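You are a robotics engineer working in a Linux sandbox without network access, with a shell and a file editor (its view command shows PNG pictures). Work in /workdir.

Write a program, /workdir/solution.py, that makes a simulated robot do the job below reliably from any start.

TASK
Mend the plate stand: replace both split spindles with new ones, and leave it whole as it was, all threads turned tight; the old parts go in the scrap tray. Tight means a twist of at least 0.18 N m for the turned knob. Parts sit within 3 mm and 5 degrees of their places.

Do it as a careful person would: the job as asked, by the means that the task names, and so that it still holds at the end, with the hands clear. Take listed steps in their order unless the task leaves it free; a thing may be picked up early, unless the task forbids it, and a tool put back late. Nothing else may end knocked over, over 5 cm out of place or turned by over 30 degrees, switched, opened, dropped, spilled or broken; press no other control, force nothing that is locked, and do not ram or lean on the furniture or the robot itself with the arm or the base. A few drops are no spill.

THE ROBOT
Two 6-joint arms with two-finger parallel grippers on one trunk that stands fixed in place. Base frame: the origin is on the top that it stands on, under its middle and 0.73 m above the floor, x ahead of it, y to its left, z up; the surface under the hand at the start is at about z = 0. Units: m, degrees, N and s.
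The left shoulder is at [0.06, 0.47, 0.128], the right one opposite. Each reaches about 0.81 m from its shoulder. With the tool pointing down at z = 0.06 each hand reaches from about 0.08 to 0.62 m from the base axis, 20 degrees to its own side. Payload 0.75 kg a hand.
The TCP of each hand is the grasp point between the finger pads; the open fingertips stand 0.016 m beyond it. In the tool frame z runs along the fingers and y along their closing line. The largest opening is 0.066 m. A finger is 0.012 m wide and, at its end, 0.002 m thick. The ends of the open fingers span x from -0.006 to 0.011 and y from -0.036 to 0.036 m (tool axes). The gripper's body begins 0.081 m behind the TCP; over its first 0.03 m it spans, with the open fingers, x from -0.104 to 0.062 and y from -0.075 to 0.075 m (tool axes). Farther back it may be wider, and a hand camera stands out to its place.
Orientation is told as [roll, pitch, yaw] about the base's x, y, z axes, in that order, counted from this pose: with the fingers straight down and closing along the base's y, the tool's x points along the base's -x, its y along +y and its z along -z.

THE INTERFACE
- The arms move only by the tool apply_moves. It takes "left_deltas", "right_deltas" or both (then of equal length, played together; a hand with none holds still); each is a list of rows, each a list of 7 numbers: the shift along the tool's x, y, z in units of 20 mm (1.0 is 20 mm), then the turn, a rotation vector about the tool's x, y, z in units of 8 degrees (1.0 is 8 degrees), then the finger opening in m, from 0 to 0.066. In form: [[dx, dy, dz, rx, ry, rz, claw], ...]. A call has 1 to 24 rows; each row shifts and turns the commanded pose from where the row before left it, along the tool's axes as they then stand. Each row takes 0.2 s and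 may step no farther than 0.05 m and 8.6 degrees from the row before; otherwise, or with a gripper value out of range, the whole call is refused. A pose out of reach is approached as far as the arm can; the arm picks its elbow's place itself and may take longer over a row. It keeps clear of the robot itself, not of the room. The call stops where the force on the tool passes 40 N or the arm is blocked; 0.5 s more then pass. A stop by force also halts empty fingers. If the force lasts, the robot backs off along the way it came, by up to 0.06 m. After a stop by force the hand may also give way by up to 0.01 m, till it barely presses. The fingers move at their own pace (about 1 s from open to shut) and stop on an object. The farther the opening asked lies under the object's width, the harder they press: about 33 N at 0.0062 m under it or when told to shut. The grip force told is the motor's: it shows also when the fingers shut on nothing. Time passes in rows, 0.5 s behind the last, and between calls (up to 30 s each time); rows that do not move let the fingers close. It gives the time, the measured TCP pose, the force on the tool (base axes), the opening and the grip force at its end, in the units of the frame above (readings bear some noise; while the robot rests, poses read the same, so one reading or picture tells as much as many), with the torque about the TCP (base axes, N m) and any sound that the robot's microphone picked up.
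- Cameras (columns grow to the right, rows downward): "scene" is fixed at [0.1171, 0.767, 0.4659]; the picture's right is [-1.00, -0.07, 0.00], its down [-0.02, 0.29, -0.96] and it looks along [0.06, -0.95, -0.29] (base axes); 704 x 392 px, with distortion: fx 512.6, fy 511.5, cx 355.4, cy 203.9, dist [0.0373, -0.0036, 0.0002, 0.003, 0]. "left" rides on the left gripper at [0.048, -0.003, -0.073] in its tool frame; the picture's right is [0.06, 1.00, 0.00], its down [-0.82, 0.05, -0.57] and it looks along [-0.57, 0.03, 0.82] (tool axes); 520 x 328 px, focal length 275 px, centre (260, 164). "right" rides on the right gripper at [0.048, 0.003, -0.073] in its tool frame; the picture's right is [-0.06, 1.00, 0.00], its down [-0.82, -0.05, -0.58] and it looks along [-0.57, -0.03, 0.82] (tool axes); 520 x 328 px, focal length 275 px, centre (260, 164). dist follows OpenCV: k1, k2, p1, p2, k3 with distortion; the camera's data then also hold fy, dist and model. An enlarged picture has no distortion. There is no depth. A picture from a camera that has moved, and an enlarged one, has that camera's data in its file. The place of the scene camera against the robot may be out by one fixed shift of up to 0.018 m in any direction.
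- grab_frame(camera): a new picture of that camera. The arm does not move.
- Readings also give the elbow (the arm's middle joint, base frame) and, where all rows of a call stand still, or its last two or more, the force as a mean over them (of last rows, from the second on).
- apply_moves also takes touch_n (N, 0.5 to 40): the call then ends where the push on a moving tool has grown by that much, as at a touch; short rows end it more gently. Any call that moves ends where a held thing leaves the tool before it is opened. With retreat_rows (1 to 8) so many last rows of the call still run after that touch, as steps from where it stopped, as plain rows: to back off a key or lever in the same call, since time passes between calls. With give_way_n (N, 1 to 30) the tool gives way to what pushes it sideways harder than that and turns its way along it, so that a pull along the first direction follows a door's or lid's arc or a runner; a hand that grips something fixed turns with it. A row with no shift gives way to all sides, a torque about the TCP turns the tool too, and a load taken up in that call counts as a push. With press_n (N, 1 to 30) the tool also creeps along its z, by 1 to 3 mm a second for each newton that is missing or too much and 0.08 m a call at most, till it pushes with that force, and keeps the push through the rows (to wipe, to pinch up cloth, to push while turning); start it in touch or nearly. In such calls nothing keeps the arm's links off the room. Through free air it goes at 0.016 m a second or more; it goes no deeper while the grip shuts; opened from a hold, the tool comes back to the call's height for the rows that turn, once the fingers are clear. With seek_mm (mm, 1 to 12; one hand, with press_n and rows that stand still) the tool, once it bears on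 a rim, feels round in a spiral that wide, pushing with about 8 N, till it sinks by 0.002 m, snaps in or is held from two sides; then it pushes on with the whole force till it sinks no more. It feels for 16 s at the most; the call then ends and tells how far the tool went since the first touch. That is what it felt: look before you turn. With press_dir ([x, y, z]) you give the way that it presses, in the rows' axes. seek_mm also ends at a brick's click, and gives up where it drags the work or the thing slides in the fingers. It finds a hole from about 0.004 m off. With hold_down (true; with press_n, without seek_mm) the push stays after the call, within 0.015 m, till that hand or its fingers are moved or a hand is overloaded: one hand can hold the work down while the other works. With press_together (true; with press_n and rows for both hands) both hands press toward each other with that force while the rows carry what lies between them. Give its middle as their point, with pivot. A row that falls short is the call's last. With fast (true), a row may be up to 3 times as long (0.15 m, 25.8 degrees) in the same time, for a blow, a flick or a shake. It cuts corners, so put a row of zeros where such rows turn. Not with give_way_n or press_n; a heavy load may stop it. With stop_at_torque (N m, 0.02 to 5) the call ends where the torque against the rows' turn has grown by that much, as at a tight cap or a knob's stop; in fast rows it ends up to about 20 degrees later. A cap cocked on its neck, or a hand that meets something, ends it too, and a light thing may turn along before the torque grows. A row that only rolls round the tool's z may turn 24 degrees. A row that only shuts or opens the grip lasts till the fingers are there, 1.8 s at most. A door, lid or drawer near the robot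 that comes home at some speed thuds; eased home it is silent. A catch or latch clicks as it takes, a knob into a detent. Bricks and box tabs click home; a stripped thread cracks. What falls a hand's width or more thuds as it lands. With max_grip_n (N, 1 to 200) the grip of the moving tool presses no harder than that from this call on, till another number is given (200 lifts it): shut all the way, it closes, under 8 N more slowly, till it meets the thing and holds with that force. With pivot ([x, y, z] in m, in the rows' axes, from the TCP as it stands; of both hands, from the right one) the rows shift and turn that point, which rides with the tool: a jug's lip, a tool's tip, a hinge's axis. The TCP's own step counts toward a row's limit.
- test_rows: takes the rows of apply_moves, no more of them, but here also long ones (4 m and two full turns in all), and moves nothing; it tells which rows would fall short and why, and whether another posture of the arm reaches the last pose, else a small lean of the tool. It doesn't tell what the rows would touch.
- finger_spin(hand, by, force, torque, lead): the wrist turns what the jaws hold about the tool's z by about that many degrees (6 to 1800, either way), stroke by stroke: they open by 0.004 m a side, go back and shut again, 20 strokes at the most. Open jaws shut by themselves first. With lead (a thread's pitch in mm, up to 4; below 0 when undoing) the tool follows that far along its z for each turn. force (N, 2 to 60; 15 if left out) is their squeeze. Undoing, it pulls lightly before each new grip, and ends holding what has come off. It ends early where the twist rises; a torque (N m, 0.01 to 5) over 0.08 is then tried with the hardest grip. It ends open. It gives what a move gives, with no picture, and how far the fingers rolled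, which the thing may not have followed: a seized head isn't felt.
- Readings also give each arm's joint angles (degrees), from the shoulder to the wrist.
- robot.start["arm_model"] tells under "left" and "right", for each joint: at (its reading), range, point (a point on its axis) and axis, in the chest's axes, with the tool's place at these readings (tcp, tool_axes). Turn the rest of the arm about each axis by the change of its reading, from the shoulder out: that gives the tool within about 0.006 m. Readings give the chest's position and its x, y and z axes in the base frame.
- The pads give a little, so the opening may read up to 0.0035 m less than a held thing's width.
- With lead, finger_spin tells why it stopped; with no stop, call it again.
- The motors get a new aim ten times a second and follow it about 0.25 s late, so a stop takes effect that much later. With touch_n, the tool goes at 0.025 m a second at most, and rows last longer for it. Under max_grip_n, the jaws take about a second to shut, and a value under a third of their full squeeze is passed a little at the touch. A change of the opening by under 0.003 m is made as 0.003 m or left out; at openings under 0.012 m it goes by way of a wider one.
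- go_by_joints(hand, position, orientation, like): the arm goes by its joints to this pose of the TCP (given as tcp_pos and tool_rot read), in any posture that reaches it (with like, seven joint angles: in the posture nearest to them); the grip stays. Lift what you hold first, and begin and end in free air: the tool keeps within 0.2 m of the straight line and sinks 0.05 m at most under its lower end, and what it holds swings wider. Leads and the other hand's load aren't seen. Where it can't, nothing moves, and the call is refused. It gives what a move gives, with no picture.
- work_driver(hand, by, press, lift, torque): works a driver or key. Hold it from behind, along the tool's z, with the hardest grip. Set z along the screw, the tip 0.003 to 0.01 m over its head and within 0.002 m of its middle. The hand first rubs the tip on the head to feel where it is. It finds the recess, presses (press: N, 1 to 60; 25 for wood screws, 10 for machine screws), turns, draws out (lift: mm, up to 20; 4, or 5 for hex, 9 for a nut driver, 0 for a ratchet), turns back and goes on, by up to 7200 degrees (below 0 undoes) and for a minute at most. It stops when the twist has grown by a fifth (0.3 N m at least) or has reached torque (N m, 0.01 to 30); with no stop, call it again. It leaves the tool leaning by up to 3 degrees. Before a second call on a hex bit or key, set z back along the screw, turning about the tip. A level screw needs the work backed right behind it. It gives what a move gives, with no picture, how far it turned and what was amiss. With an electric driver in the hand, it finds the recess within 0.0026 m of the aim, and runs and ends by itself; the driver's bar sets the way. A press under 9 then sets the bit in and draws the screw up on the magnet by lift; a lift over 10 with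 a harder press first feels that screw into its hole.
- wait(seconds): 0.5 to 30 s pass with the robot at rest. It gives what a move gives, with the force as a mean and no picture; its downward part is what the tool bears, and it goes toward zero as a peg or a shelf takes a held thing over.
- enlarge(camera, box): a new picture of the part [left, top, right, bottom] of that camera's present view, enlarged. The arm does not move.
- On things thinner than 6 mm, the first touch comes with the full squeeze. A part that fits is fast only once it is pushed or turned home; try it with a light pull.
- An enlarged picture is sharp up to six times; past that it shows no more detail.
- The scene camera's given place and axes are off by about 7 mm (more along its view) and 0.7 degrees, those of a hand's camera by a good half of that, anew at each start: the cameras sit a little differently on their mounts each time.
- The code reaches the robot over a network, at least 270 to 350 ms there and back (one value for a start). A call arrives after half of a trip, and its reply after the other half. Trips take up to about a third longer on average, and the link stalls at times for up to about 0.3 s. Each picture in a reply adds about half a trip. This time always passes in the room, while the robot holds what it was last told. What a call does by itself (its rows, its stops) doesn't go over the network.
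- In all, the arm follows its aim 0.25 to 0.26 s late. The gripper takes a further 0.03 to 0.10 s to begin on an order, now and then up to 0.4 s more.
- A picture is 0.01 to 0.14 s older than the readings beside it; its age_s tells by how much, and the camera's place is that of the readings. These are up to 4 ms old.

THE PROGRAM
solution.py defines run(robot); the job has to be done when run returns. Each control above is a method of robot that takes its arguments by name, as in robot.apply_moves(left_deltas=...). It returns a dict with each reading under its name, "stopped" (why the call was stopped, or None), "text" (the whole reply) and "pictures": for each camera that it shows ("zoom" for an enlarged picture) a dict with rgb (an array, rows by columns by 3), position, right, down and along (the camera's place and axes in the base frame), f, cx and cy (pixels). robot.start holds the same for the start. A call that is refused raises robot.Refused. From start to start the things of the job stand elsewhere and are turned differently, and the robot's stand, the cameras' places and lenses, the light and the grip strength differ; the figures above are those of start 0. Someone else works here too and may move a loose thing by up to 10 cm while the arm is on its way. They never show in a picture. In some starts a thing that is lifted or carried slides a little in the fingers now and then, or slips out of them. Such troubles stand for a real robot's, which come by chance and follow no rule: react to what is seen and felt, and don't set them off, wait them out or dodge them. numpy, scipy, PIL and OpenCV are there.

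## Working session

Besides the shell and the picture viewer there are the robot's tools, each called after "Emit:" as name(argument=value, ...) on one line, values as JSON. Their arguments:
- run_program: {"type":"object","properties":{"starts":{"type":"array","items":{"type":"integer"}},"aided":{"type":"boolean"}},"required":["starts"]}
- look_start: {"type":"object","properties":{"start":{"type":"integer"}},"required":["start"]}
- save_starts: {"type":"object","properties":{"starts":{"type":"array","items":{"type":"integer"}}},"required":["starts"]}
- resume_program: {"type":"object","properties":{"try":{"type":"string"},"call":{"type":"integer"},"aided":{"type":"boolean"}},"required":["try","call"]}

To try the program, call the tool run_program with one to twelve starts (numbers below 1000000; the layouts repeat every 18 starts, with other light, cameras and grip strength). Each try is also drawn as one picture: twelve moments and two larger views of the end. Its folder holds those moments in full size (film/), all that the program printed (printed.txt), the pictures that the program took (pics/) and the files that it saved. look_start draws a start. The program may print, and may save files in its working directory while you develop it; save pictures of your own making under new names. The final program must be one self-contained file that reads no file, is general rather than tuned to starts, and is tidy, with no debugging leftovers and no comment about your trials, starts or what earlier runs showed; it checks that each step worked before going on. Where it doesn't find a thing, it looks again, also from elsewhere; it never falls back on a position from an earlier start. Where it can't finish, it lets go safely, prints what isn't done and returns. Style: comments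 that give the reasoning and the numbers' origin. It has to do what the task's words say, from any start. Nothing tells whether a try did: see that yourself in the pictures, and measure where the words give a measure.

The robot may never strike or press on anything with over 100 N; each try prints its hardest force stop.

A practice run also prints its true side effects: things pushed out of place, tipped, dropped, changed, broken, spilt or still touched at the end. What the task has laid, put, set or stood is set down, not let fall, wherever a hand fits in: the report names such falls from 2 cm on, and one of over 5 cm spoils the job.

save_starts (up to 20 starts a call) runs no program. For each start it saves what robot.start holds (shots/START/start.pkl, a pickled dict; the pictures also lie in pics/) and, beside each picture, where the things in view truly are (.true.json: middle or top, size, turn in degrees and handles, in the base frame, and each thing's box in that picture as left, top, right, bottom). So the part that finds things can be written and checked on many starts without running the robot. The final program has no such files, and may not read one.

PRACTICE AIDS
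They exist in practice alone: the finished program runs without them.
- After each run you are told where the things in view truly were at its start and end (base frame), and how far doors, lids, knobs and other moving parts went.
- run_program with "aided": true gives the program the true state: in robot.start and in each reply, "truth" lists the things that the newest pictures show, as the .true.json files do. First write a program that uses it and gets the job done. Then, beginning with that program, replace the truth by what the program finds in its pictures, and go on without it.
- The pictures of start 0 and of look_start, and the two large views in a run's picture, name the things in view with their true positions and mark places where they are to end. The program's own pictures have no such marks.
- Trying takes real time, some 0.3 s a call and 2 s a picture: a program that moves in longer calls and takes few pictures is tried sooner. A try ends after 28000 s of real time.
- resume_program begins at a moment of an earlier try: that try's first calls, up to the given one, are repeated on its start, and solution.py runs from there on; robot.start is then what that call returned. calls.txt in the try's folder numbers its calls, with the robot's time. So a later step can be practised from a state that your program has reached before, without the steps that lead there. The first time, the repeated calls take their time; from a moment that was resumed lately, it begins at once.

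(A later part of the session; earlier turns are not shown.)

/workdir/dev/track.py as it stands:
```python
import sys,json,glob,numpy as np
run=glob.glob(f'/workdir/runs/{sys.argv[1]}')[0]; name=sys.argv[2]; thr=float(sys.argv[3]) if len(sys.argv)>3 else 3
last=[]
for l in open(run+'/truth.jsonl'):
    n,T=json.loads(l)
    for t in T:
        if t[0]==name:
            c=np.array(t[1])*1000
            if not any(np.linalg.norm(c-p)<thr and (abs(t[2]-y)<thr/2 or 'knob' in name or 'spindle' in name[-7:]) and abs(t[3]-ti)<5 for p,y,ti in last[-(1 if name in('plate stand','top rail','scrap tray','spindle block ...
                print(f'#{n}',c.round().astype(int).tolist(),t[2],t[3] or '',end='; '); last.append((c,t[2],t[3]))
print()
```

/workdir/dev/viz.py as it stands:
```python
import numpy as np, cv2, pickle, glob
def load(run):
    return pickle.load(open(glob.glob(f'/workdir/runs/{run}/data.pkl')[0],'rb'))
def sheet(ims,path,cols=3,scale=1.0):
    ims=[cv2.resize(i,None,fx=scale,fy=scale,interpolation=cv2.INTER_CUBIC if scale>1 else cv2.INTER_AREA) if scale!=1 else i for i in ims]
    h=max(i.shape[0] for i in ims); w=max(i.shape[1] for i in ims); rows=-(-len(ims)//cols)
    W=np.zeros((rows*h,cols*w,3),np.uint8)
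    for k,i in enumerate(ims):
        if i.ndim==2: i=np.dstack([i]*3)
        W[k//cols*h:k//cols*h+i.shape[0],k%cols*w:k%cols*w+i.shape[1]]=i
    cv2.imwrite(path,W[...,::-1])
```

Emit:
run_program(starts=[600,601,602,603,604,605,606,607,608,609,610,611], aided=true)

```text
start 600: the program ran to its end; ended at 543 s after 152 calls; force stops 0; side effects: none; picture: runs/049_start600/film.png
truly, at the start (base frame, m): plate stand middle [0.293, -0.034, 0.094], turned -78.0 degrees; top rail middle [0.249, -0.043, 0.166], turned -78.0 degrees; spindle middle [0.166, 0.201, 0.082], turned -111.0 degrees; spindle middle [0.244, -0.02, 0.096], turned -78.0 degrees; spindle middle [0.215, 0.182, 0.082], turned -11.0 degrees; spindle middle [0.263, -0.112, 0.096], turned -78.0 degrees; turned knob middle [0.225, 0.072, 0.193], turned -78.0 degrees; turned knob middle [0.273, -0.159, 0.193], turned -78.0 degrees; split spindle middle [0.235, 0.026, 0.096], turned -78.0 degrees; split spindle middle [0.254, -0.066, 0.096], turned -78.0 degrees; scrap tray top [0.26, -0.255, 0.004], turned -90.0 degrees; spindle block middle [0.191, 0.192, 0.011], turned -111.0 degrees; scrap tray middle [0.26, -0.255, 0.015], turned -90.0 degrees; plate stand leaflet middle [0.592, 0.015, 0.133], turned -91.0 degrees
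truly, at the end (base frame, m): plate stand middle [0.293, -0.034, 0.094], turned -78.0 degrees; top rail middle [0.249, -0.043, 0.166], turned -78.0 degrees; spindle middle [0.166, 0.201, 0.082], turned -111.0 degrees; spindle middle [0.244, -0.02, 0.096], turned -78.0 degrees; spindle middle [0.215, 0.182, 0.082], turned -11.0 degrees; spindle middle [0.263, -0.112, 0.096], turned -78.0 degrees; turned knob middle [0.225, 0.072, 0.193], turned -78.0 degrees; turned knob middle [0.273, -0.159, 0.193], turned -78.0 degrees; split spindle middle [0.235, 0.026, 0.096], turned -78.0 degrees; split spindle middle [0.254, -0.066, 0.096], turned -78.0 degrees; scrap tray top [0.26, -0.255, 0.004], turned -90.0 degrees; scrap tray middle [0.26, -0.255, 0.015], turned -90.0 degrees; spindle block middle [0.191, 0.192, 0.011], turned -111.0 degrees
FAILED 1 unscrew Trouble('the knob is not where it was')
152 calls 543 s; cpu 187 ['#40 the knob is not where it was', '#61 the knob is not where it was', '#83 the knob is not where it was', '#105 the knob is not where it was', '#129 the knob is not where it was', '#149 the knob is not where it was']

start 601: the program ran to its end; ended at 1479 s after 745 calls; force stops 0; side effects: none; picture: runs/049_start601/film.png
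truly, at the start (base frame, m): plate stand middle [0.311, -0.025, 0.094], turned -89.0 degrees; top rail middle [0.266, -0.026, 0.166], turned -89.0 degrees; spindle middle [0.11, 0.06, 0.082], turned -79.0 degrees; spindle middle [0.265, -0.002, 0.096], turned -89.0 degrees; spindle middle [0.161, 0.07, 0.082], turned 21.0 degrees; spindle middle [0.267, -0.096, 0.096], turned -89.0 degrees; turned knob middle [0.264, 0.092, 0.193], turned -89.0 degrees; turned knob middle [0.267, -0.144, 0.193], turned -89.0 degrees; split spindle middle [0.265, 0.045, 0.096], turned -89.0 degrees; split spindle middle [0.266, -0.049, 0.096], turned -89.0 degrees; scrap tray top [0.26, -0.255, 0.004], turned -90.0 degrees; scrap tray middle [0.26, -0.255, 0.015], turned -90.0 degrees; spindle block middle [0.136, 0.065, 0.011], turned -79.0 degrees; plate stand leaflet middle [0.515, 0.064, 0.133], turned -86.0 degrees
truly, at the end (base frame, m): plate stand middle [0.307, -0.024, 0.094], turned -90.0 degrees; top rail middle [0.263, -0.025, 0.166], turned -90.0 degrees; spindle middle [0.262, -0.048, 0.096], turned 22.0 degrees; spindle middle [0.262, -0.001, 0.096], turned -90.0 degrees; spindle middle [0.263, 0.046, 0.096], turned 122.0 degrees; spindle middle [0.262, -0.095, 0.096], turned -90.0 degrees; turned knob middle [0.262, 0.094, 0.193], turned 62.0 degrees; turned knob middle [0.262, -0.142, 0.193], turned -11.0 degrees; split spindle middle [0.255, -0.249, 0.01], turned 91.0 degrees; split spindle middle [0.25, -0.287, 0.011], turned -90.0 degrees; scrap tray top [0.26, -0.255, 0.004], turned -90.0 degrees; scrap tray middle [0.26, -0.255, 0.015], turned -90.0 degrees
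745 calls 1479 s; cpu 150 ['#440 the top rail slipped out of the right hand']

start 602: the program ran to its end; ended at 1401 s after 660 calls; force stops 0; side effects: none; picture: runs/049_start602/film.png
truly, at the start (base frame, m): plate stand middle [0.338, -0.038, 0.094], turned -81.0 degrees; top rail middle [0.293, -0.045, 0.166], turned -81.0 degrees; spindle middle [0.122, 0.076, 0.082], turned -118.0 degrees; spindle middle [0.29, -0.022, 0.096], turned -81.0 degrees; spindle middle [0.168, 0.052, 0.082], turned -18.0 degrees; spindle middle [0.304, -0.115, 0.096], turned -81.0 degrees; turned knob middle [0.275, 0.072, 0.193], turned -81.0 degrees; turned knob middle [0.311, -0.161, 0.193], turned -81.0 degrees; split spindle middle [0.282, 0.025, 0.096], turned -81.0 degrees; split spindle middle [0.297, -0.068, 0.096], turned -81.0 degrees; scrap tray top [0.26, -0.255, 0.004], turned -90.0 degrees; scrap tray middle [0.26, -0.255, 0.015], turned -90.0 degrees; plate stand leaflet middle [0.563, -0.13, 0.133], turned -89.0 degrees; spindle block middle [0.145, 0.064, 0.011], turned -118.0 degrees
truly, at the end (base frame, m): plate stand middle [0.337, -0.032, 0.094], turned -82.0 degrees; top rail middle [0.293, -0.039, 0.166], turned -82.0 degrees; spindle middle [0.296, -0.062, 0.096], turned -67.0 degrees; spindle middle [0.29, -0.015, 0.096], turned -82.0 degrees; spindle middle [0.283, 0.032, 0.096], turned 27.0 degrees; spindle middle [0.302, -0.108, 0.096], turned -82.0 degrees; turned knob middle [0.277, 0.079, 0.193], turned 59.0 degrees; turned knob middle [0.308, -0.155, 0.193], turned -34.0 degrees; split spindle middle [0.255, -0.253, 0.011], turned 80.0 degrees; split spindle middle [0.253, -0.28, 0.011], turned -94.0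 degrees; scrap tray top [0.26, -0.255, 0.004], turned -90.0 degrees; scrap tray middle [0.26, -0.255, 0.015], turned -90.0 degrees
660 calls 1401 s; cpu 166 ['#115 the knob slipped out of the left hand']

start 603: the program ran to its end; ended at 1406 s after 692 calls; force stops 0; side effects: none; picture: runs/049_start603/film.png
truly, at the start (base frame, m): plate stand middle [0.219, -0.086, 0.094], turned -95.0 degrees; top rail middle [0.174, -0.082, 0.166], turned -95.0 degrees; spindle middle [0.109, 0.107, 0.082], turned -85.0 degrees; spindle middle [0.176, -0.059, 0.096], turned -95.0 degrees; spindle middle [0.161, 0.112, 0.082], turned 15.0 degrees; spindle middle [0.168, -0.153, 0.096], turned -95.0 degrees; turned knob middle [0.183, 0.035, 0.193], turned -95.0 degrees; turned knob middle [0.164, -0.2, 0.193], turned -95.0 degrees; split spindle middle [0.179, -0.012, 0.096], turned -95.0 degrees; split spindle middle [0.172, -0.106, 0.096], turned -95.0 degrees; scrap tray top [0.21, -0.305, 0.004], turned -90.0 degrees; plate stand leaflet middle [0.454, -0.186, 0.133], turned -83.0 degrees; scrap tray middle [0.21, -0.305, 0.015], turned -90.0 degrees
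truly, at the end (base frame, m): plate stand middle [0.215, -0.081, 0.094], turned -93.0 degrees; top rail middle [0.169, -0.079, 0.166], turned -93.0 degrees; spindle middle [0.169, -0.102, 0.096], turned -33.0 degrees; spindle middle [0.171, -0.055, 0.096], turned -93.0 degrees; spindle middle [0.174, -0.008, 0.096], turned 94.0 degrees; spindle middle [0.166, -0.149, 0.096], turned -93.0 degrees; turned knob middle [0.176, 0.039, 0.193], turned -140.0 degrees; turned knob middle [0.164, -0.197, 0.193], turned -26.0 degrees; split spindle middle [0.209, -0.291, 0.01], turned -100.0 degrees; split spindle middle [0.208, -0.337, 0.011], turned 90.0 degrees; scrap tray top [0.21, -0.305, 0.004], turned -90.0 degrees; scrap tray middle [0.21, -0.305, 0.015], turned -90.0 degrees; plate stand leaflet middle [0.454, -0.186, 0.133], turned -83.0 degrees
692 calls 1406 s; cpu 137 ['#425 the knob slipped out of the left hand']

start 604: the program ran to its end; ended at 1464 s after 722 calls; force stops 0; side effects: none; picture: runs/049_start604/film.png
truly, at the start (base frame, m): plate stand middle [0.295, -0.036, 0.094], turned -127.0 degrees; top rail middle [0.259, -0.009, 0.166], turned -127.0 degrees; spindle middle [0.18, 0.198, 0.082], turned -93.0 degrees; spindle middle [0.273, 0.01, 0.096], turned -127.0 degrees; spindle middle [0.232, 0.195, 0.082], turned 7.0 degrees; spindle middle [0.216, -0.065, 0.096], turned -127.0 degrees; turned knob middle [0.331, 0.085, 0.193], turned -127.0 degrees; turned knob middle [0.187, -0.103, 0.193], turned -127.0 degrees; split spindle middle [0.302, 0.047, 0.096], turned -127.0 degrees; split spindle middle [0.245, -0.028, 0.096], turned -127.0 degrees; scrap tray top [0.26, -0.255, 0.004], turned -90.0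 degrees; spindle block middle [0.206, 0.196, 0.011], turned -93.0 degrees; scrap tray middle [0.26, -0.255, 0.015], turned -90.0 degrees; plate stand leaflet middle [0.599, -0.12, 0.133], turned -93.0 degrees
truly, at the end (base frame, m): plate stand middle [0.286, -0.033, 0.094], turned -121.0 degrees; top rail middle [0.247, -0.009, 0.166], turned -121.0 degrees; spindle middle [0.284, 0.05, 0.096], turned 96.0 degrees; spindle middle [0.26, 0.01, 0.096], turned -121.0 degrees; spindle middle [0.235, -0.03, 0.096], turned -162.0 degrees; spindle middle [0.211, -0.07, 0.096], turned -122.0 degrees; turned knob middle [0.309, 0.091, 0.193], turned -172.0 degrees; turned knob middle [0.186, -0.111, 0.193], turned 88.0 degrees; split spindle middle [0.257, -0.228, 0.011], turned 91.0 degrees; split spindle middle [0.258, -0.256, 0.011], turned 98.0 degrees; scrap tray top [0.26, -0.255, 0.004], turned -90.0 degrees; scrap tray middle [0.26, -0.255, 0.015], turned -90.0 degrees; spindle block middle [0.207, 0.194, 0.011], turned -94.0 degrees
722 calls 1464 s; cpu 143 ['#180 the knob slipped out of the right hand', '#384 the top rail slipped out of the right hand']

start 605: the program ran to its end; ended at 1393 s after 678 calls; force stops 0; side effects: none; picture: runs/049_start605/film.png
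truly, at the start (base frame, m): plate stand middle [0.337, -0.037, 0.094], turned -118.0 degrees; top rail middle [0.297, -0.017, 0.166], turned -118.0 degrees; spindle middle [0.254, 0.205, 0.082], turned -82.0 degrees; spindle middle [0.308, 0.004, 0.096], turned -118.0 degrees; spindle middle [0.306, 0.213, 0.082], turned 18.0 degrees; spindle middle [0.264, -0.079, 0.096], turned -118.0 degrees; turned knob middle [0.351, 0.088, 0.193], turned -118.0 degrees; turned knob middle [0.242, -0.121, 0.193], turned -118.0 degrees; split spindle middle [0.329, 0.046, 0.096], turned -118.0 degrees; split spindle middle [0.286, -0.037, 0.096], turned -118.0 degrees; scrap tray top [0.26, -0.255, 0.004], turned -90.0 degrees; spindle block middle [0.28, 0.209, 0.011], turned -82.0 degrees; scrap tray middle [0.26, -0.255, 0.015], turned -90.0 degrees; plate stand leaflet middle [0.605, -0.136, 0.133], turned -89.0 degrees
truly, at the end (base frame, m): plate stand middle [0.327, -0.042, 0.094], turned -114.0 degrees; top rail middle [0.286, -0.023, 0.166], turned -114.0 degrees; spindle middle [0.276, -0.045, 0.096], turned 81.0 degrees; spindle middle [0.295, -0.002, 0.096], turned -114.0 degrees; spindle middle [0.314, 0.041, 0.096], turned -158.0 degrees; spindle middle [0.257, -0.088, 0.096], turned -114.0 degrees; turned knob middle [0.333, 0.085, 0.193], turned -144.0 degrees; turned knob middle [0.238, -0.131, 0.193], turned -4.0 degrees; split spindle middle [0.254, -0.284, 0.011], turned -92.0 degrees; split spindle middle [0.256, -0.261, 0.011], turned -98.0 degrees; scrap tray top [0.26, -0.255, 0.004], turned -90.0 degrees; scrap tray middle [0.26, -0.255, 0.015], turned -90.0 degrees; spindle block middle [0.28, 0.21, 0.011], turned -82.0 degrees
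678 calls 1392 s; cpu 157 ['#273 the new spindle slipped out of the left hand']

start 606: the program ran to its end; ended at 1201 s after 611 calls; force stops 0; side effects: none; picture: runs/049_start606/film.png
truly, at the start (base frame, m): plate stand middle [0.209, -0.023, 0.094], turned -84.0 degrees; top rail middle [0.164, -0.028, 0.166], turned -84.0 degrees; spindle middle [0.247, 0.166, 0.082], turned -91.0 degrees; spindle middle [0.161, -0.004, 0.096], turned -84.0 degrees; spindle middle [0.299, 0.165, 0.082], turned 9.0 degrees; spindle middle [0.172, -0.098, 0.096], turned -84.0 degrees; turned knob middle [0.151, 0.089, 0.193], turned -84.0 degrees; turned knob middle [0.177, -0.145, 0.193], turned -84.0 degrees; split spindle middle [0.156, 0.042, 0.096], turned -84.0 degrees; split spindle middle [0.166, -0.051, 0.096], turned -84.0 degrees; scrap tray top [0.26, -0.255, 0.004], turned -90.0 degrees; spindle block middle [0.273, 0.166, 0.011], turned -91.0 degrees; scrap tray middle [0.26, -0.255, 0.015], turned -90.0 degrees; plate stand leaflet middle [0.54, -0.087, 0.133], turned -111.0 degrees
truly, at the end (base frame, m): plate stand middle [0.221, -0.023, 0.094], turned -86.0 degrees; top rail middle [0.177, -0.025, 0.166], turned -86.0 degrees; spindle middle [0.178, -0.049, 0.096], turned -116.0 degrees; spindle middle [0.175, -0.003, 0.096], turned -86.0 degrees; spindle middle [0.172, 0.044, 0.096], turned 8.0 degrees; spindle middle [0.181, -0.096, 0.096], turned -86.0 degrees; turned knob middle [0.169, 0.092, 0.193], turned -162.0 degrees; turned knob middle [0.326, -0.387, 0.014], turned 125.0 degrees; split spindle middle [0.256, -0.239, 0.011], turned 89.0 degrees; split spindle middle [0.261, -0.282, 0.011], turned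 -84.0 degrees; scrap tray top [0.26, -0.255, 0.004], turned -90.0 degrees; scrap tray middle [0.26, -0.255, 0.015], turned -90.0 degrees; spindle block middle [0.272, 0.167, 0.011], turned -91.0 degrees
FAILED 11 screw_on Trouble('no hand can take the knob where it has to go')
611 calls 1201 s; cpu 141 ['#213 the top rail slipped out of the right hand', '#588 the knob slipped out of the right hand', '#610 no hand can take the knob where it has to go', '#611 no hand can take the knob where it has to go', '#611 no hand can take the knob where it has to go', '#611 no hand can take the knob where it has to go', '#611 no hand can take the knob where it has to go']

start 607: the program ran to its end; ended at 1347 s after 662 calls; force stops 0; side effects: none; picture: runs/049_start607/film.png
truly, at the start (base frame, m): plate stand middle [0.24, -0.037, 0.094], turned -99.0 degrees; top rail middle [0.196, -0.031, 0.166], turned -99.0 degrees; spindle middle [0.212, 0.169, 0.082], turned -62.0 degrees; spindle middle [0.2, -0.007, 0.096], turned -99.0 degrees; spindle middle [0.258, 0.193, 0.082], turned 38.0 degrees; spindle middle [0.185, -0.1, 0.096], turned -99.0 degrees; turned knob middle [0.214, 0.086, 0.193], turned -99.0 degrees; turned knob middle [0.178, -0.147, 0.193], turned -99.0 degrees; split spindle middle [0.207, 0.039, 0.096], turned -99.0 degrees; split spindle middle [0.192, -0.054, 0.096], turned -99.0 degrees; spindle block middle [0.235, 0.181, 0.011], turned -62.0 degrees; plate stand leaflet middle [0.51, -0.055, 0.133], turned -77.0 degrees; scrap tray middle [0.26, -0.255, 0.015], turned -90.0 degrees
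truly, at the end (base frame, m): plate stand middle [0.237, -0.038, 0.094], turned -98.0 degrees; top rail middle [0.192, -0.031, 0.166], turned -97.0 degrees; spindle middle [0.202, 0.039, 0.096], turned 115.0 degrees; spindle middle [0.196, -0.008, 0.096], turned -98.0 degrees; spindle middle [0.19, -0.055, 0.096], turned 4.0 degrees; spindle middle [0.183, -0.101, 0.096], turned -98.0 degrees; turned knob middle [0.208, 0.085, 0.193], turned -134.0 degrees; turned knob middle [0.177, -0.149, 0.193], turned -15.0 degrees; split spindle middle [0.26, -0.257, 0.01], turned 99.0 degrees; split spindle middle [0.262, -0.226, 0.011], turned -93.0 degrees; scrap tray middle [0.26, -0.255, 0.015], turned -90.0 degrees; spindle block middle [0.236, 0.181, 0.011], turned -63.0 degrees
662 calls 1347 s; cpu 130 ['#346 the top rail slipped out of the right hand']

start 608: the program ran to its end; ended at 1119 s after 543 calls; force stops 0; side effects: none; picture: runs/049_start608/film.png
truly, at the start (base frame, m): plate stand middle [0.246, -0.075, 0.094], turned -139.0 degrees; top rail middle [0.217, -0.041, 0.166], turned -139.0 degrees; spindle middle [0.313, 0.133, 0.082], turned -97.0 degrees; spindle middle [0.234, -0.025, 0.096], turned -139.0 degrees; spindle middle [0.365, 0.127, 0.082], turned 3.0 degrees; spindle middle [0.163, -0.087, 0.096], turned -139.0 degrees; turned knob middle [0.306, 0.036, 0.193], turned -139.0 degrees; turned knob middle [0.127, -0.118, 0.193], turned -139.0 degrees; split spindle middle [0.27, 0.005, 0.096], turned -139.0 degrees; split spindle middle [0.199, -0.056, 0.096], turned -139.0 degrees; scrap tray top [0.31, -0.305, 0.004], turned -90.0 degrees; scrap tray middle [0.31, -0.305, 0.015], turned -90.0 degrees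; spindle block middle [0.339, 0.13, 0.011], turned -97.0 degrees
truly, at the end (base frame, m): plate stand middle [0.255, -0.074, 0.094], turned -127.0 degrees; top rail middle [0.219, -0.047, 0.166], turned -127.0 degrees; spindle middle [0.205, -0.066, 0.096], turned -30.0 degrees; spindle middle [0.233, -0.028, 0.096], turned -127.0 degrees; spindle middle [0.262, 0.01, 0.096], turned -1.0 degrees; spindle middle [0.177, -0.103, 0.096], turned -127.0 degrees; turned knob middle [0.29, 0.048, 0.193], turned -119.0 degrees; turned knob middle [0.115, -0.33, 0.017], turned -23.0 degrees; split spindle middle [0.303, -0.303, 0.01], turned 98.0 degrees; split spindle middle [0.313, -0.276, 0.011], turned -93.0 degrees; scrap tray top [0.31, -0.305, 0.004], turned -90.0 degrees; scrap tray middle [0.31, -0.305, 0.015], turned -90.0 degrees; spindle block middle [0.34, 0.131, 0.011], turned -96.0 degrees
FAILED 11 screw_on Trouble('no hand can take the knob where it has to go')
543 calls 1119 s; cpu 137 ['#529 the knob is not where it was', '#541 no hand can take the knob where it has to go', '#543 no hand can take the knob where it has to go', '#543 no hand can take the knob where it has to go', '#543 no hand can take the knob where it has to go', '#543 no hand can take the knob where it has to go']

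start 609: the program ran to its end; ended at 1251 s after 647 calls; force stops 0; side effects: none; picture: runs/049_start609/film.png
truly, at the start (base frame, m): plate stand middle [0.242, -0.032, 0.094], turned -120.0 degrees; top rail middle [0.203, -0.009, 0.166], turned -120.0 degrees; spindle middle [0.257, 0.201, 0.082], turned -85.0 degrees; spindle middle [0.215, 0.011, 0.096], turned -120.0 degrees; spindle middle [0.309, 0.205, 0.082], turned 15.0 degrees; spindle middle [0.168, -0.07, 0.096], turned -120.0 degrees; turned knob middle [0.263, 0.092, 0.193], turned -120.0 degrees; turned knob middle [0.144, -0.111, 0.193], turned -120.0 degrees; split spindle middle [0.239, 0.051, 0.096], turned -120.0 degrees; split spindle middle [0.192, -0.03, 0.096], turned -120.0 degrees; scrap tray top [0.26, -0.255, 0.004], turned -90.0 degrees; spindle block middle [0.283, 0.203, 0.011], turned -85.0 degrees; plate stand leaflet middle [0.53, -0.078, 0.133], turned -99.0 degrees; scrap tray middle [0.26, -0.255, 0.015], turned -90.0 degrees
truly, at the end (base frame, m): plate stand middle [0.264, -0.042, 0.094], turned -114.0 degrees; top rail middle [0.224, -0.024, 0.166], turned -113.0 degrees; spindle middle [0.214, -0.046, 0.096], turned -105.0 degrees; spindle middle [0.233, -0.003, 0.096], turned -114.0 degrees; spindle middle [0.251, 0.04, 0.096], turned 16.0 degrees; spindle middle [0.195, -0.089, 0.096], turned -113.0 degrees; turned knob middle [0.27, 0.084, 0.193], turned 53.0 degrees; turned knob middle [0.176, -0.133, 0.193], turned -10.0 degrees; split spindle middle [0.263, -0.238, 0.011], turned 85.0 degrees; split spindle middle [0.26, -0.282, 0.011], turned -85.0 degrees; scrap tray top [0.26, -0.255, 0.004], turned -90.0 degrees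; scrap tray middle [0.26, -0.255, 0.015], turned -90.0 degrees; spindle block middle [0.283, 0.203, 0.011], turned -83.0 degrees
647 calls 1251 s; cpu 122

start 610: the program ran to its end; ended at 1410 s after 745 calls; force stops 0; side effects: none; picture: runs/049_start610/film.png
truly, at the start (base frame, m): plate stand middle [0.203, -0.075, 0.094], turned -93.0 degrees; top rail middle [0.158, -0.072, 0.166], turned -93.0 degrees; spindle middle [0.316, 0.129, 0.082], turned -101.0 degrees; spindle middle [0.159, -0.049, 0.096], turned -93.0 degrees; spindle middle [0.367, 0.119, 0.082], turned -1.0 degrees; spindle middle [0.154, -0.143, 0.096], turned -93.0 degrees; turned knob middle [0.165, 0.046, 0.193], turned -93.0 degrees; turned knob middle [0.151, -0.19, 0.193], turned -93.0 degrees; split spindle middle [0.162, -0.002, 0.096], turned -93.0 degrees; split spindle middle [0.156, -0.096, 0.096], turned -93.0 degrees; scrap tray top [0.388, -0.143, 0.004], turned 28.0 degrees; spindle block middle [0.342, 0.124, 0.011], turned -101.0 degrees; scrap tray middle [0.388, -0.143, 0.015], turned 28.0 degrees; plate stand leaflet middle [0.615, -0.174, 0.133], turned -90.0 degrees
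truly, at the end (base frame, m): plate stand middle [0.207, -0.077, 0.094], turned -96.0 degrees; top rail middle [0.162, -0.072, 0.166], turned -95.0 degrees; spindle middle [0.16, -0.095, 0.096], turned 10.0 degrees; spindle middle [0.164, -0.049, 0.096], turned -95.0 degrees; spindle middle [0.168, -0.002, 0.096], turned 2.0 degrees; spindle middle [0.155, -0.142, 0.096], turned -95.0 degrees; turned knob middle [0.173, 0.045, 0.193], turned 139.0 degrees; turned knob middle [0.15, -0.19, 0.193], turned -25.0 degrees; split spindle middle [0.388, -0.144, 0.01], turned 38.0 degrees; split spindle middle [0.416, -0.126, 0.011], turned -152.0 degrees; scrap tray top [0.388, -0.143, 0.004], turned 28.0 degrees
745 calls 1409 s; cpu 133

start 611: the program ran to its end; ended at 1309 s after 667 calls; force stops 0; side effects: none; picture: runs/049_start611/film.png
truly, at the start (base frame, m): plate stand middle [0.209, -0.077, 0.094], turned -82.0 degrees; top rail middle [0.165, -0.083, 0.166], turned -82.0 degrees; spindle middle [0.071, 0.157, 0.082], turned -113.0 degrees; spindle middle [0.161, -0.06, 0.096], turned -82.0 degrees; spindle middle [0.119, 0.136, 0.082], turned -13.0 degrees; spindle middle [0.175, -0.153, 0.096], turned -82.0 degrees; turned knob middle [0.148, 0.034, 0.193], turned -82.0 degrees; turned knob middle [0.181, -0.2, 0.193], turned -82.0 degrees; split spindle middle [0.155, -0.013, 0.096], turned -82.0 degrees; split spindle middle [0.168, -0.106, 0.096], turned -82.0 degrees; scrap tray top [0.16, -0.305, 0.004], turned -90.0 degrees; plate stand leaflet middle [0.463, -0.072, 0.133], turned -99.0 degrees; scrap tray middle [0.16, -0.305, 0.015], turned -90.0 degrees
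truly, at the end (base frame, m): plate stand middle [0.213, -0.072, 0.094], turned -91.0 degrees; top rail middle [0.167, -0.072, 0.166], turned -91.0 degrees; spindle middle [0.168, -0.096, 0.096], turned -91.0 degrees; spindle middle [0.168, -0.048, 0.096], turned -91.0 degrees; spindle middle [0.169, -0.002, 0.096], turned 69.0 degrees; spindle middle [0.167, -0.142, 0.096], turned -91.0 degrees; turned knob middle [0.169, 0.046, 0.193], turned 51.0 degrees; turned knob middle [0.166, -0.19, 0.193], turned -84.0 degrees; split spindle middle [0.161, -0.289, 0.01], turned -99.0 degrees; split spindle middle [0.158, -0.335, 0.011], turned -88.0 degrees; scrap tray top [0.16, -0.305, 0.004], turned -90.0 degrees; scrap tray middle [0.16, -0.305, 0.015], turned -90.0 degrees
667 calls 1309 s; cpu 131 ['#539 the knob is not where it was']
```

```bash
cd /workdir; grep -v '^ *File\|^Traceback\|^    ' runs/049_start600/log.txt | head -120 | cut -c1-200; cat dev/ov.py
```

```text
#0 calibrated left True [ 47.02   1.92 -74.  ]
#0 calibrated right True [ 48.79   2.3  -68.02]
#0 reconsider plate stand True [0.09 0.03 0.02] 0.232
#0 reconsider scrap tray True [0.46 0.42 0.23] 0.43
#0 reconsider spindle block True [0.29 0.28 0.26] 0.255
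#0 reconsider leaflet True [0.08 0.08 0.05] 0.362
#0 STEP find the stand, the new spindles and the scrap tray
#5 reconsider plate stand True [0.49 0.11 0.02] 0.259
#5 reconsider scrap tray True [0.75 0.72 0.71 0.65 0.46 0.05] 0.013
#5 reconsider spindle block True [0.04 0.02 0.  ] 0.38
#5 reconsider leaflet True [0.09 0.09 0.04] 0.496
#6 reconsider plate stand True [ 0.27  0.26  0.26  0.24  0.04 -0.01] 0.04
#6 reconsider spindle block True [0.26 0.24 0.06] 0.253
#6 reconsider leaflet True [0.44 0.36 0.16] 0.735
#11 reconsider plate stand True [0.64 0.64 0.63 0.64 0.44 0.39] 0.007
#11 reconsider spindle block True [0.63 0.62 0.41] 0.257
#11 reconsider leaflet True [0.78 0.5  0.42 0.3  0.3  0.29] 0.118
#16 reconsider plate stand False [0.14 0.15 0.14 0.13 0.07 0.05] 0.018
#16 reconsider scrap tray False [0.48 0.38 0.32 0.22 0.24] 0.118
#16 reconsider spindle block True [0.27 0.24 0.2  0.19 0.18 0.09] 0.023
#16 reconsider leaflet True [0.59 0.56 0.52 0.03 0.02 0.02] 0.032
#21 reconsider plate stand True [0.57 0.57 0.57 0.58 0.44 0.43] 0.001
#21 reconsider scrap tray True [ 0.71  0.5   0.39  0.09  0.03 -0.  ] 0.133
#21 reconsider spindle block True [0.66 0.65 0.65 0.66 0.66 0.26] 0.016
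#26 reconsider plate stand False [0.2  0.19 0.16 0.16 0.07 0.12] 0.016
#26 reconsider scrap tray True [0.51 0.44 0.43 0.37 0.25 0.06] 0.047
#26 reconsider leaflet False [ 0.04  0.03  0.   -0.  ] 0.001
#27 reconsider plate stand True [0.26 0.23 0.09 0.07 0.04 0.04] 0.048
#27 reconsider scrap tray False [0.47 0.3  0.26] 0.026
#27 reconsider spindle block False [0.27 0.06 0.11 0.09 0.07 0.08] 0.055
#27 reconsider leaflet True [0.69 0.45 0.35 0.37 0.34 0.02] 0.04
#32 reconsider plate stand True [0.45 0.44 0.44 0.45 0.44 0.28] 0.004
#32 reconsider scrap tray True [0.49 0.48 0.48 0.5  0.5  0.21] 0.053
#32 reconsider spindle block True [0.72 0.72 0.71 0.72 0.38 0.36] 0.002
#32 DID 0 check_found 135  stand 11/-2 | scrap tray: no truth |  block 12/-2 | eaflet 20/1
#32 STEP unscrew the first knob
#40 reconsider plate stand False [0.23 0.19 0.07 0.09 0.02 0.01] 0.012
#40 reconsider spindle block False [0.3  0.28 0.09 0.14 0.12 0.11] 0.024
#40 TROUBLE unscrew the knob is not where it was
core.Trouble: the knob is not where it was
#46 reconsider plate stand True [0.11 0.1  0.1  0.06 0.05 0.03] 0.039
#46 reconsider spindle block True [0.32 0.3  0.16 0.12 0.06 0.04] 0.028
#47 reconsider plate stand True [0.29 0.28 0.28 0.08 0.08 0.06] 0.017
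#47 reconsider scrap tray False [0.44 0.41 0.36 0.35 0.24 0.2 ] 0.038
#47 reconsider spindle block True [0.26 0.26 0.25 0.08 0.   0.01] 0.017
#53 reconsider plate stand True [0.52 0.52 0.52 0.52 0.38 0.36] 0.001
#53 reconsider scrap tray True [0.53 0.53 0.51 0.5  0.32 0.26] 0.038
#53 reconsider spindle block True [0.67 0.67 0.67 0.68 0.37 0.24] 0.0
#61 reconsider plate stand False [0.19 0.15 0.04 0.01 0.01 0.01] 0.017
#61 reconsider spindle block False [0.32 0.3  0.13 0.15 0.13 0.07] 0.017
#61 TROUBLE unscrew the knob is not where it was
core.Trouble: the knob is not where it was
#69 reconsider plate stand True [0.35 0.34 0.35 0.34 0.25 0.11] 0.017
#69 reconsider spindle block False [0.3  0.34 0.31 0.32 0.06 0.04] 0.003
#70 reconsider plate stand True [0.3  0.29 0.3  0.26 0.1  0.06] 0.018
#70 reconsider scrap tray False [0.56 0.25 0.28 0.22 0.15 0.07] 0.037
#70 reconsider spindle block False [0.19 0.03 0.08 0.04 0.04 0.02] 0.033
#76 reconsider plate stand True [0.56 0.56 0.56 0.56 0.56 0.31] 0.004
#76 reconsider scrap tray True [0.5  0.49 0.47 0.49 0.31 0.3 ] 0.033
#76 reconsider spindle block True [0.55 0.55 0.56 0.47 0.36 0.2 ] 0.015
#83 reconsider plate stand False [0.24 0.22 0.08 0.15 0.03 0.03] 0.017
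#83 reconsider spindle block False [0.3  0.3  0.3  0.17 0.09 0.04] 0.009
#83 TROUBLE unscrew the knob is not where it was
core.Trouble: the knob is not where it was
#90 reconsider plate stand True [0.08 0.07 0.04 0.02 0.03 0.02] 0.012
#91 reconsider plate stand True [0.3  0.29 0.1  0.11 0.08 0.09] 0.026
#91 reconsider scrap tray False [0.54 0.3  0.3  0.31 0.24 0.13] 0.038
#91 reconsider spindle block False [0.27 0.24 0.03 0.09 0.07 0.03] 0.028
#97 reconsider plate stand True [0.53 0.53 0.53 0.53 0.4  0.33] 0.008
#97 reconsider scrap tray True [0.52 0.45 0.45 0.43 0.35 0.26] 0.03
#97 reconsider spindle block True [0.71 0.7  0.7  0.45 0.43 0.38] 0.013
#105 reconsider plate stand False [0.19 0.06 0.14 0.06 0.04 0.02] 0.014
#105 reconsider spindle block False [0.31 0.3  0.17 0.12 0.1  0.  ] 0.017
#105 TROUBLE unscrew the knob is not where it was
core.Trouble: the knob is not where it was
#113 reconsider plate stand True [0.12 0.09 0.1  0.08 0.09 0.01] 0.055
#113 reconsider scrap tray False [0.41 0.3  0.19 0.18 0.08 0.02] 0.093
#114 reconsider plate stand True [0.31 0.3  0.31 0.26 0.19 0.04] 0.014
#114 reconsider scrap tray True [0.57 0.29 0.14] 0.113
#114 reconsider spindle block False [0.25 0.24 0.09 0.   0.05 0.03] 0.027
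#121 reconsider plate stand True [0.63 0.63 0.62 0.62 0.5  0.48] 0.0
#121 reconsider scrap tray True [0.88 0.86 0.86 0.87 0.53 0.11] 0.026
#121 reconsider spindle block True [0.7  0.69 0.69 0.37 0.36 0.29] 0.015
#121 reconsider leaflet False [0.7  0.33 0.36] 0.017
#129 reconsider plate stand False [0.2  0.17 0.05 0.07 0.03 0.02] 0.014
#129 reconsider spindle block False [0.31 0.29 0.16 0.13 0.1  0.08] 0.019
#129 TROUBLE unscrew the knob is not where it was
core.Trouble: the knob is not where it was
#136 reconsider plate stand True [ 0.2   0.16  0.15  0.16  0.11 -0.02] 0.029
#136 reconsider scrap tray False [ 0.8   0.71  0.39  0.18 -0.04 -0.11] 0.124
#136 reconsider spindle block False [0.35 0.4  0.37 0.24 0.2  0.16] 0.004
#137 reconsider plate stand True [0.29 0.28 0.3  0.27 0.25 0.03] 0.013
#137 reconsider scrap tray True [0.56 0.18 0.15 0.13 0.1  0.11] 0.132
#137 reconsider spindle block False [0.25 0.26 0.02 0.04 0.03 0.03] 0.025
#142 reconsider plate stand True [0.41 0.41 0.4  0.41 0.24 0.23] 0.001
#142 reconsider scrap tray True [0.67 0.68 0.61 0.61 0.53 0.32] 0.022
#142 reconsider spindle block True [0.69 0.67 0.68 0.49 0.46 0.32] 0.02
#149 reconsider plate stand False [0.18 0.17 0.04 0.02 0.02 0.01] 0.02
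#149 reconsider spindle block False [0.36 0.32 0.17 0.12 0.11 0.1 ] 0.017
#149 TROUBLE unscrew the knob is not where it was
core.Trouble: the knob is not where it was
core.Trouble: the knob is not where it was
FAILED 1 unscrew Trouble('the knob is not where it was')
Stopped: the knob is not where it was. Not done: unscrew the first knob; unscrew the second knob; lift the top rail off; tell the split spindles from the sound ones; lay the first split spindle in the
152 calls 543 s; cpu 187 ['#40 the knob is not where it was', '#61 the knob is not where it was', '#83 the knob is not where it was', '#105 the knob is not where it was', '#129 the knob is not where i
import sys,glob,cv2; sys.path.insert(0,'/workdir/dev')
from viz import sheet
run=glob.glob(f'/workdir/runs/{sys.argv[1]}*')[0]; cols=int(sys.argv[2]); sc=float(sys.argv[3]); sel=sys.argv[4:]
f=sorted(glob.glob(run+'/o*.jpg'))
if len(sel)==1 and '-' in sel[0]:
    a,b=map(int,sel[0].split('-')); f=[x for x in f if a<=int(x.split('/')[-1][1:-4].split('_')[0])<=b]
elif sel: f=[x for x in f if x.split('/')[-1][1:-4].lstrip('0') in sel]
ims=[cv2.imread(x)[...,::-1] for x in f]; ims=[cv2.resize(i,None,fx=min(1,1056/i.shape[1],656/i.shape[0]),fy=min(1,1056/i.shape[1],656/i.shape[0]),interpolation=cv2.INTER_AREA) for i in ims]
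sheet(ims,'/workdir/pics/s.jpg',cols=cols,scale=sc); print(len(ims))
```

```bash
cd /workdir; for s in 606 608; do grep -v '^ *File\|^Traceback\|^    ' runs/049_start$s/log.txt | tail -32 | cut -c1-220; echo; done
```

```text
#556 twist 0.08
#557 twist 0.09
#558 twist 0.07
#559 twist 0.11
#560 twist 0.06
#561 twist 0.1
#564 twist 0.29
#565 twist 0.52
#566 twist 0.54
#566 tight 0.086 [0.2  0.43 0.45]
#570 DID 10 screw_on 241  stand 4/-1 | knob 3/-0 | p tray 6/-0 |  block 5/-1 | eaflet 7/0
#570 STEP screw the second knob on tight
#586 INJECT drop knob [ 249.12 -328.72   84.07]
#588 TROUBLE screw_on the knob slipped out of the right hand
core.Slipped: the knob slipped out of the right hand
#597 reconsider knob True [0.13 0.12 0.09] 0.113
#604 reconsider knob True [0.49 0.28 0.24] 0.117
#609 reconsider knob True [0.61 0.57 0.57 0.54 0.55 0.16 0.15] 0.0
#610 TROUBLE screw_on no hand can take the knob where it has to go
core.Trouble: no hand can take the knob where it has to go
#611 TROUBLE screw_on no hand can take the knob where it has to go
core.Trouble: no hand can take the knob where it has to go
#611 TROUBLE screw_on no hand can take the knob where it has to go
core.Trouble: no hand can take the knob where it has to go
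#611 TROUBLE screw_on no hand can take the knob where it has to go
core.Trouble: no hand can take the knob where it has to go
#611 TROUBLE screw_on no hand can take the knob where it has to go
core.Trouble: no hand can take the knob where it has to go
core.Trouble: no hand can take the knob where it has to go
FAILED 11 screw_on Trouble('no hand can take the knob where it has to go')
Stopped: no hand can take the knob where it has to go. Not done: screw the second knob on tight; slide the stand back, if it was moved.
611 calls 1201 s; cpu 141 ['#213 the top rail slipped out of the right hand', '#588 the knob slipped out of the right hand', '#610 no hand can take the knob where it has to go', '#611 no hand can take the knob where it h

#507 twist 0.08
#508 twist 0.08
#509 twist 0.09
#510 twist 0.12
#511 twist 0.12
#512 twist 0.1
#515 twist 0.19
#516 twist 0.46
#517 twist 0.53
#517 tight 0.102 [0.09 0.36 0.43]
#521 DID 10 screw_on 212  stand 3/1 | knob 4/10 | p tray 3/1 |  block 5/1 | eaflet 9/1
#521 STEP screw the second knob on tight
#529 reconsider plate stand False [0.42 0.42 0.41] 0.002
#529 reconsider knob False [0.11 0.01 0.01 0.  ] 0.122
#529 TROUBLE screw_on the knob is not where it was
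core.Trouble: the knob is not where it was
#539 reconsider knob True [ 0.42  0.42  0.41  0.04  0.02 -0.  ] 0.056
#540 reconsider spindle block False [0.33 0.33 0.26 0.23 0.08 0.05] 0.0
#541 TROUBLE screw_on no hand can take the knob where it has to go
core.Trouble: no hand can take the knob where it has to go
#543 TROUBLE screw_on no hand can take the knob where it has to go
core.Trouble: no hand can take the knob where it has to go
#543 TROUBLE screw_on no hand can take the knob where it has to go
core.Trouble: no hand can take the knob where it has to go
#543 TROUBLE screw_on no hand can take the knob where it has to go
core.Trouble: no hand can take the knob where it has to go
#543 TROUBLE screw_on no hand can take the knob where it has to go
core.Trouble: no hand can take the knob where it has to go
core.Trouble: no hand can take the knob where it has to go
FAILED 11 screw_on Trouble('no hand can take the knob where it has to go')
Stopped: no hand can take the knob where it has to go. Not done: screw the second knob on tight; slide the stand back, if it was moved.
543 calls 1119 s; cpu 137 ['#529 the knob is not where it was', '#541 no hand can take the knob where it has to go', '#543 no hand can take the knob where it has to go', '#543 no hand can take the knob where it has to go
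```

```bash
cd /workdir; python3 dev/ov.py 049_start600 3 0.75 0-47
```

```text
12
```

View /workdir/pics/s.jpg

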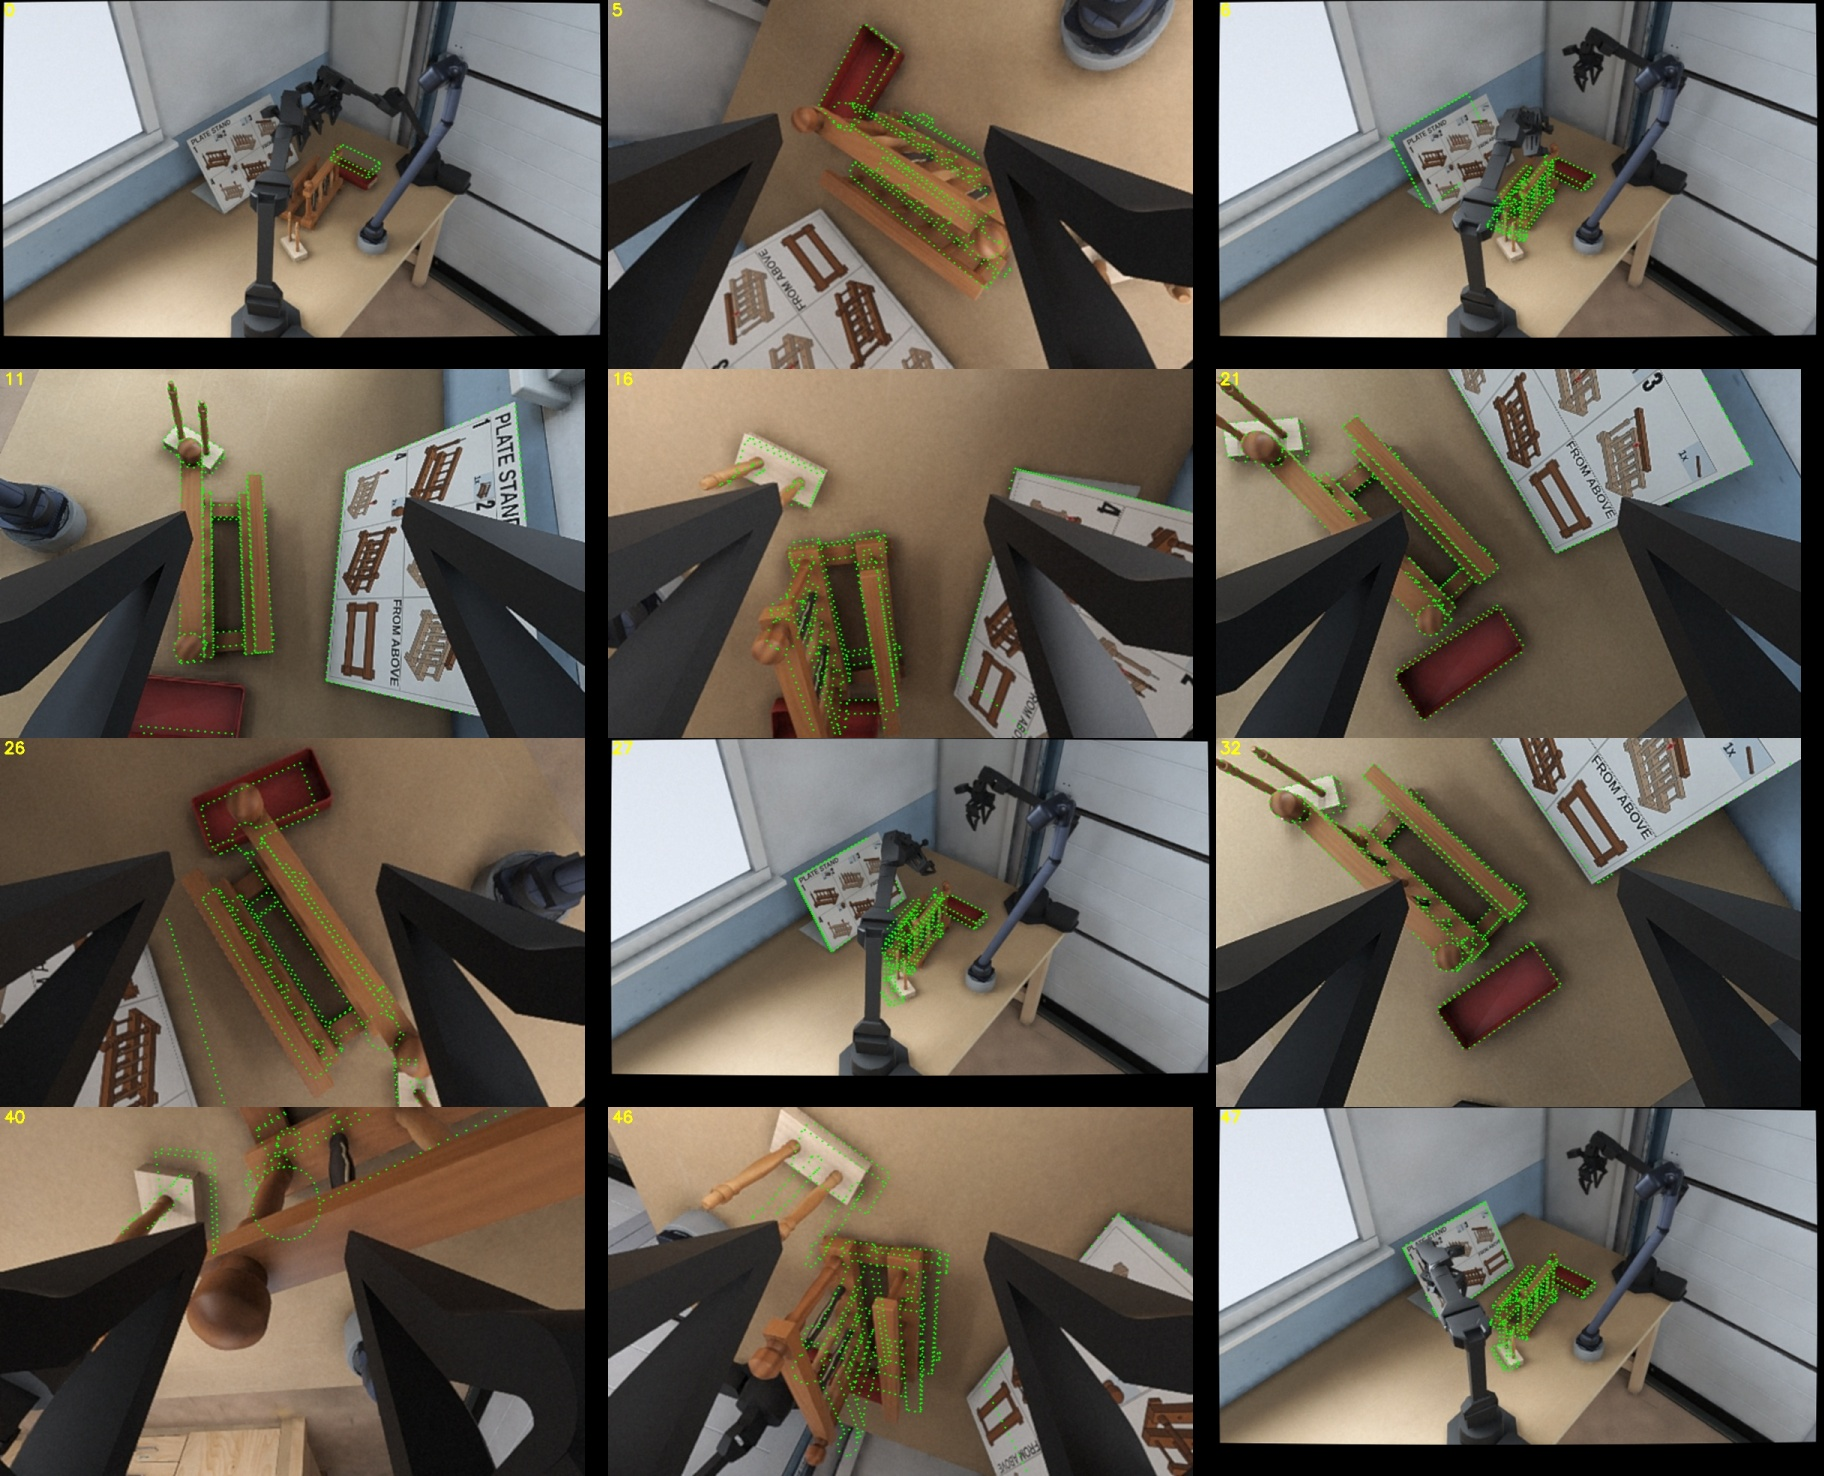

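```bash
cd /workdir/dev; grep -l "v0000\|replay" t*.py track.py; sed -n 1,60p t50.py; ls ../runs/049_start600 | head -60; ls -d ../runs/*/v0000.gz | wc -l; ls ../runs/*/v0000.gz | cut -d/ -f3 | tr '\n' ' '
```

```text
from dv import *
builtins.LOG=lambda *a:None
t0=time.time(); c0=time.process_time()
for f in sorted(glob.glob('/workdir/runs/046_start421/v*.gz'))[3:15]:
    w,n,m=load(f); w.examine(m['view'])
print(time.time()-t0,time.process_time()-c0)
calls.txt
fail.gz
film
film.png
log.txt
o0000.jpg
o0005.jpg
o0006.jpg
o0011.jpg
o0016.jpg
o0021.jpg
o0026.jpg
o0027.jpg
o0032.jpg
o0040.jpg
o0046.jpg
o0047.jpg
o0053.jpg
o0061.jpg
o0069.jpg
o0070.jpg
o0076.jpg
o0083.jpg
o0090.jpg
o0091.jpg
o0097.jpg
o0105.jpg
o0113.jpg
o0114.jpg
o0121.jpg
o0129.jpg
o0136.jpg
o0137.jpg
o0142.jpg
o0149.jpg
pics
printed.txt
solution.py
step0.gz
step1.gz
truth.jsonl
v0000.gz
v0005.gz
v0006.gz
v0011.gz
v0016.gz
v0021.gz
v0026.gz
v0027.gz
v0032.gz
v0040.gz
v0046.gz
v0047.gz
v0053.gz
v0061.gz
v0069.gz
v0070.gz
v0076.gz
v0083.gz
v0090.gz
37
041_start200 041_start201 041_start203 042_start301 042_start302 043_start303 043_start304 043_start305 043_start306 043_start307 043_start308 043_start309 043_start310 043_start311 043_start312 043_start313 043_start314 046_start420 046_start421 046_start422 046_start423 046_start424 046_start425 048_start501 048_start503 049_start600 049_start601 049_start602 049_start603 049_start604 049_start605 049_start606 049_start607 049_start608 049_start609 049_start610 049_start611 
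```

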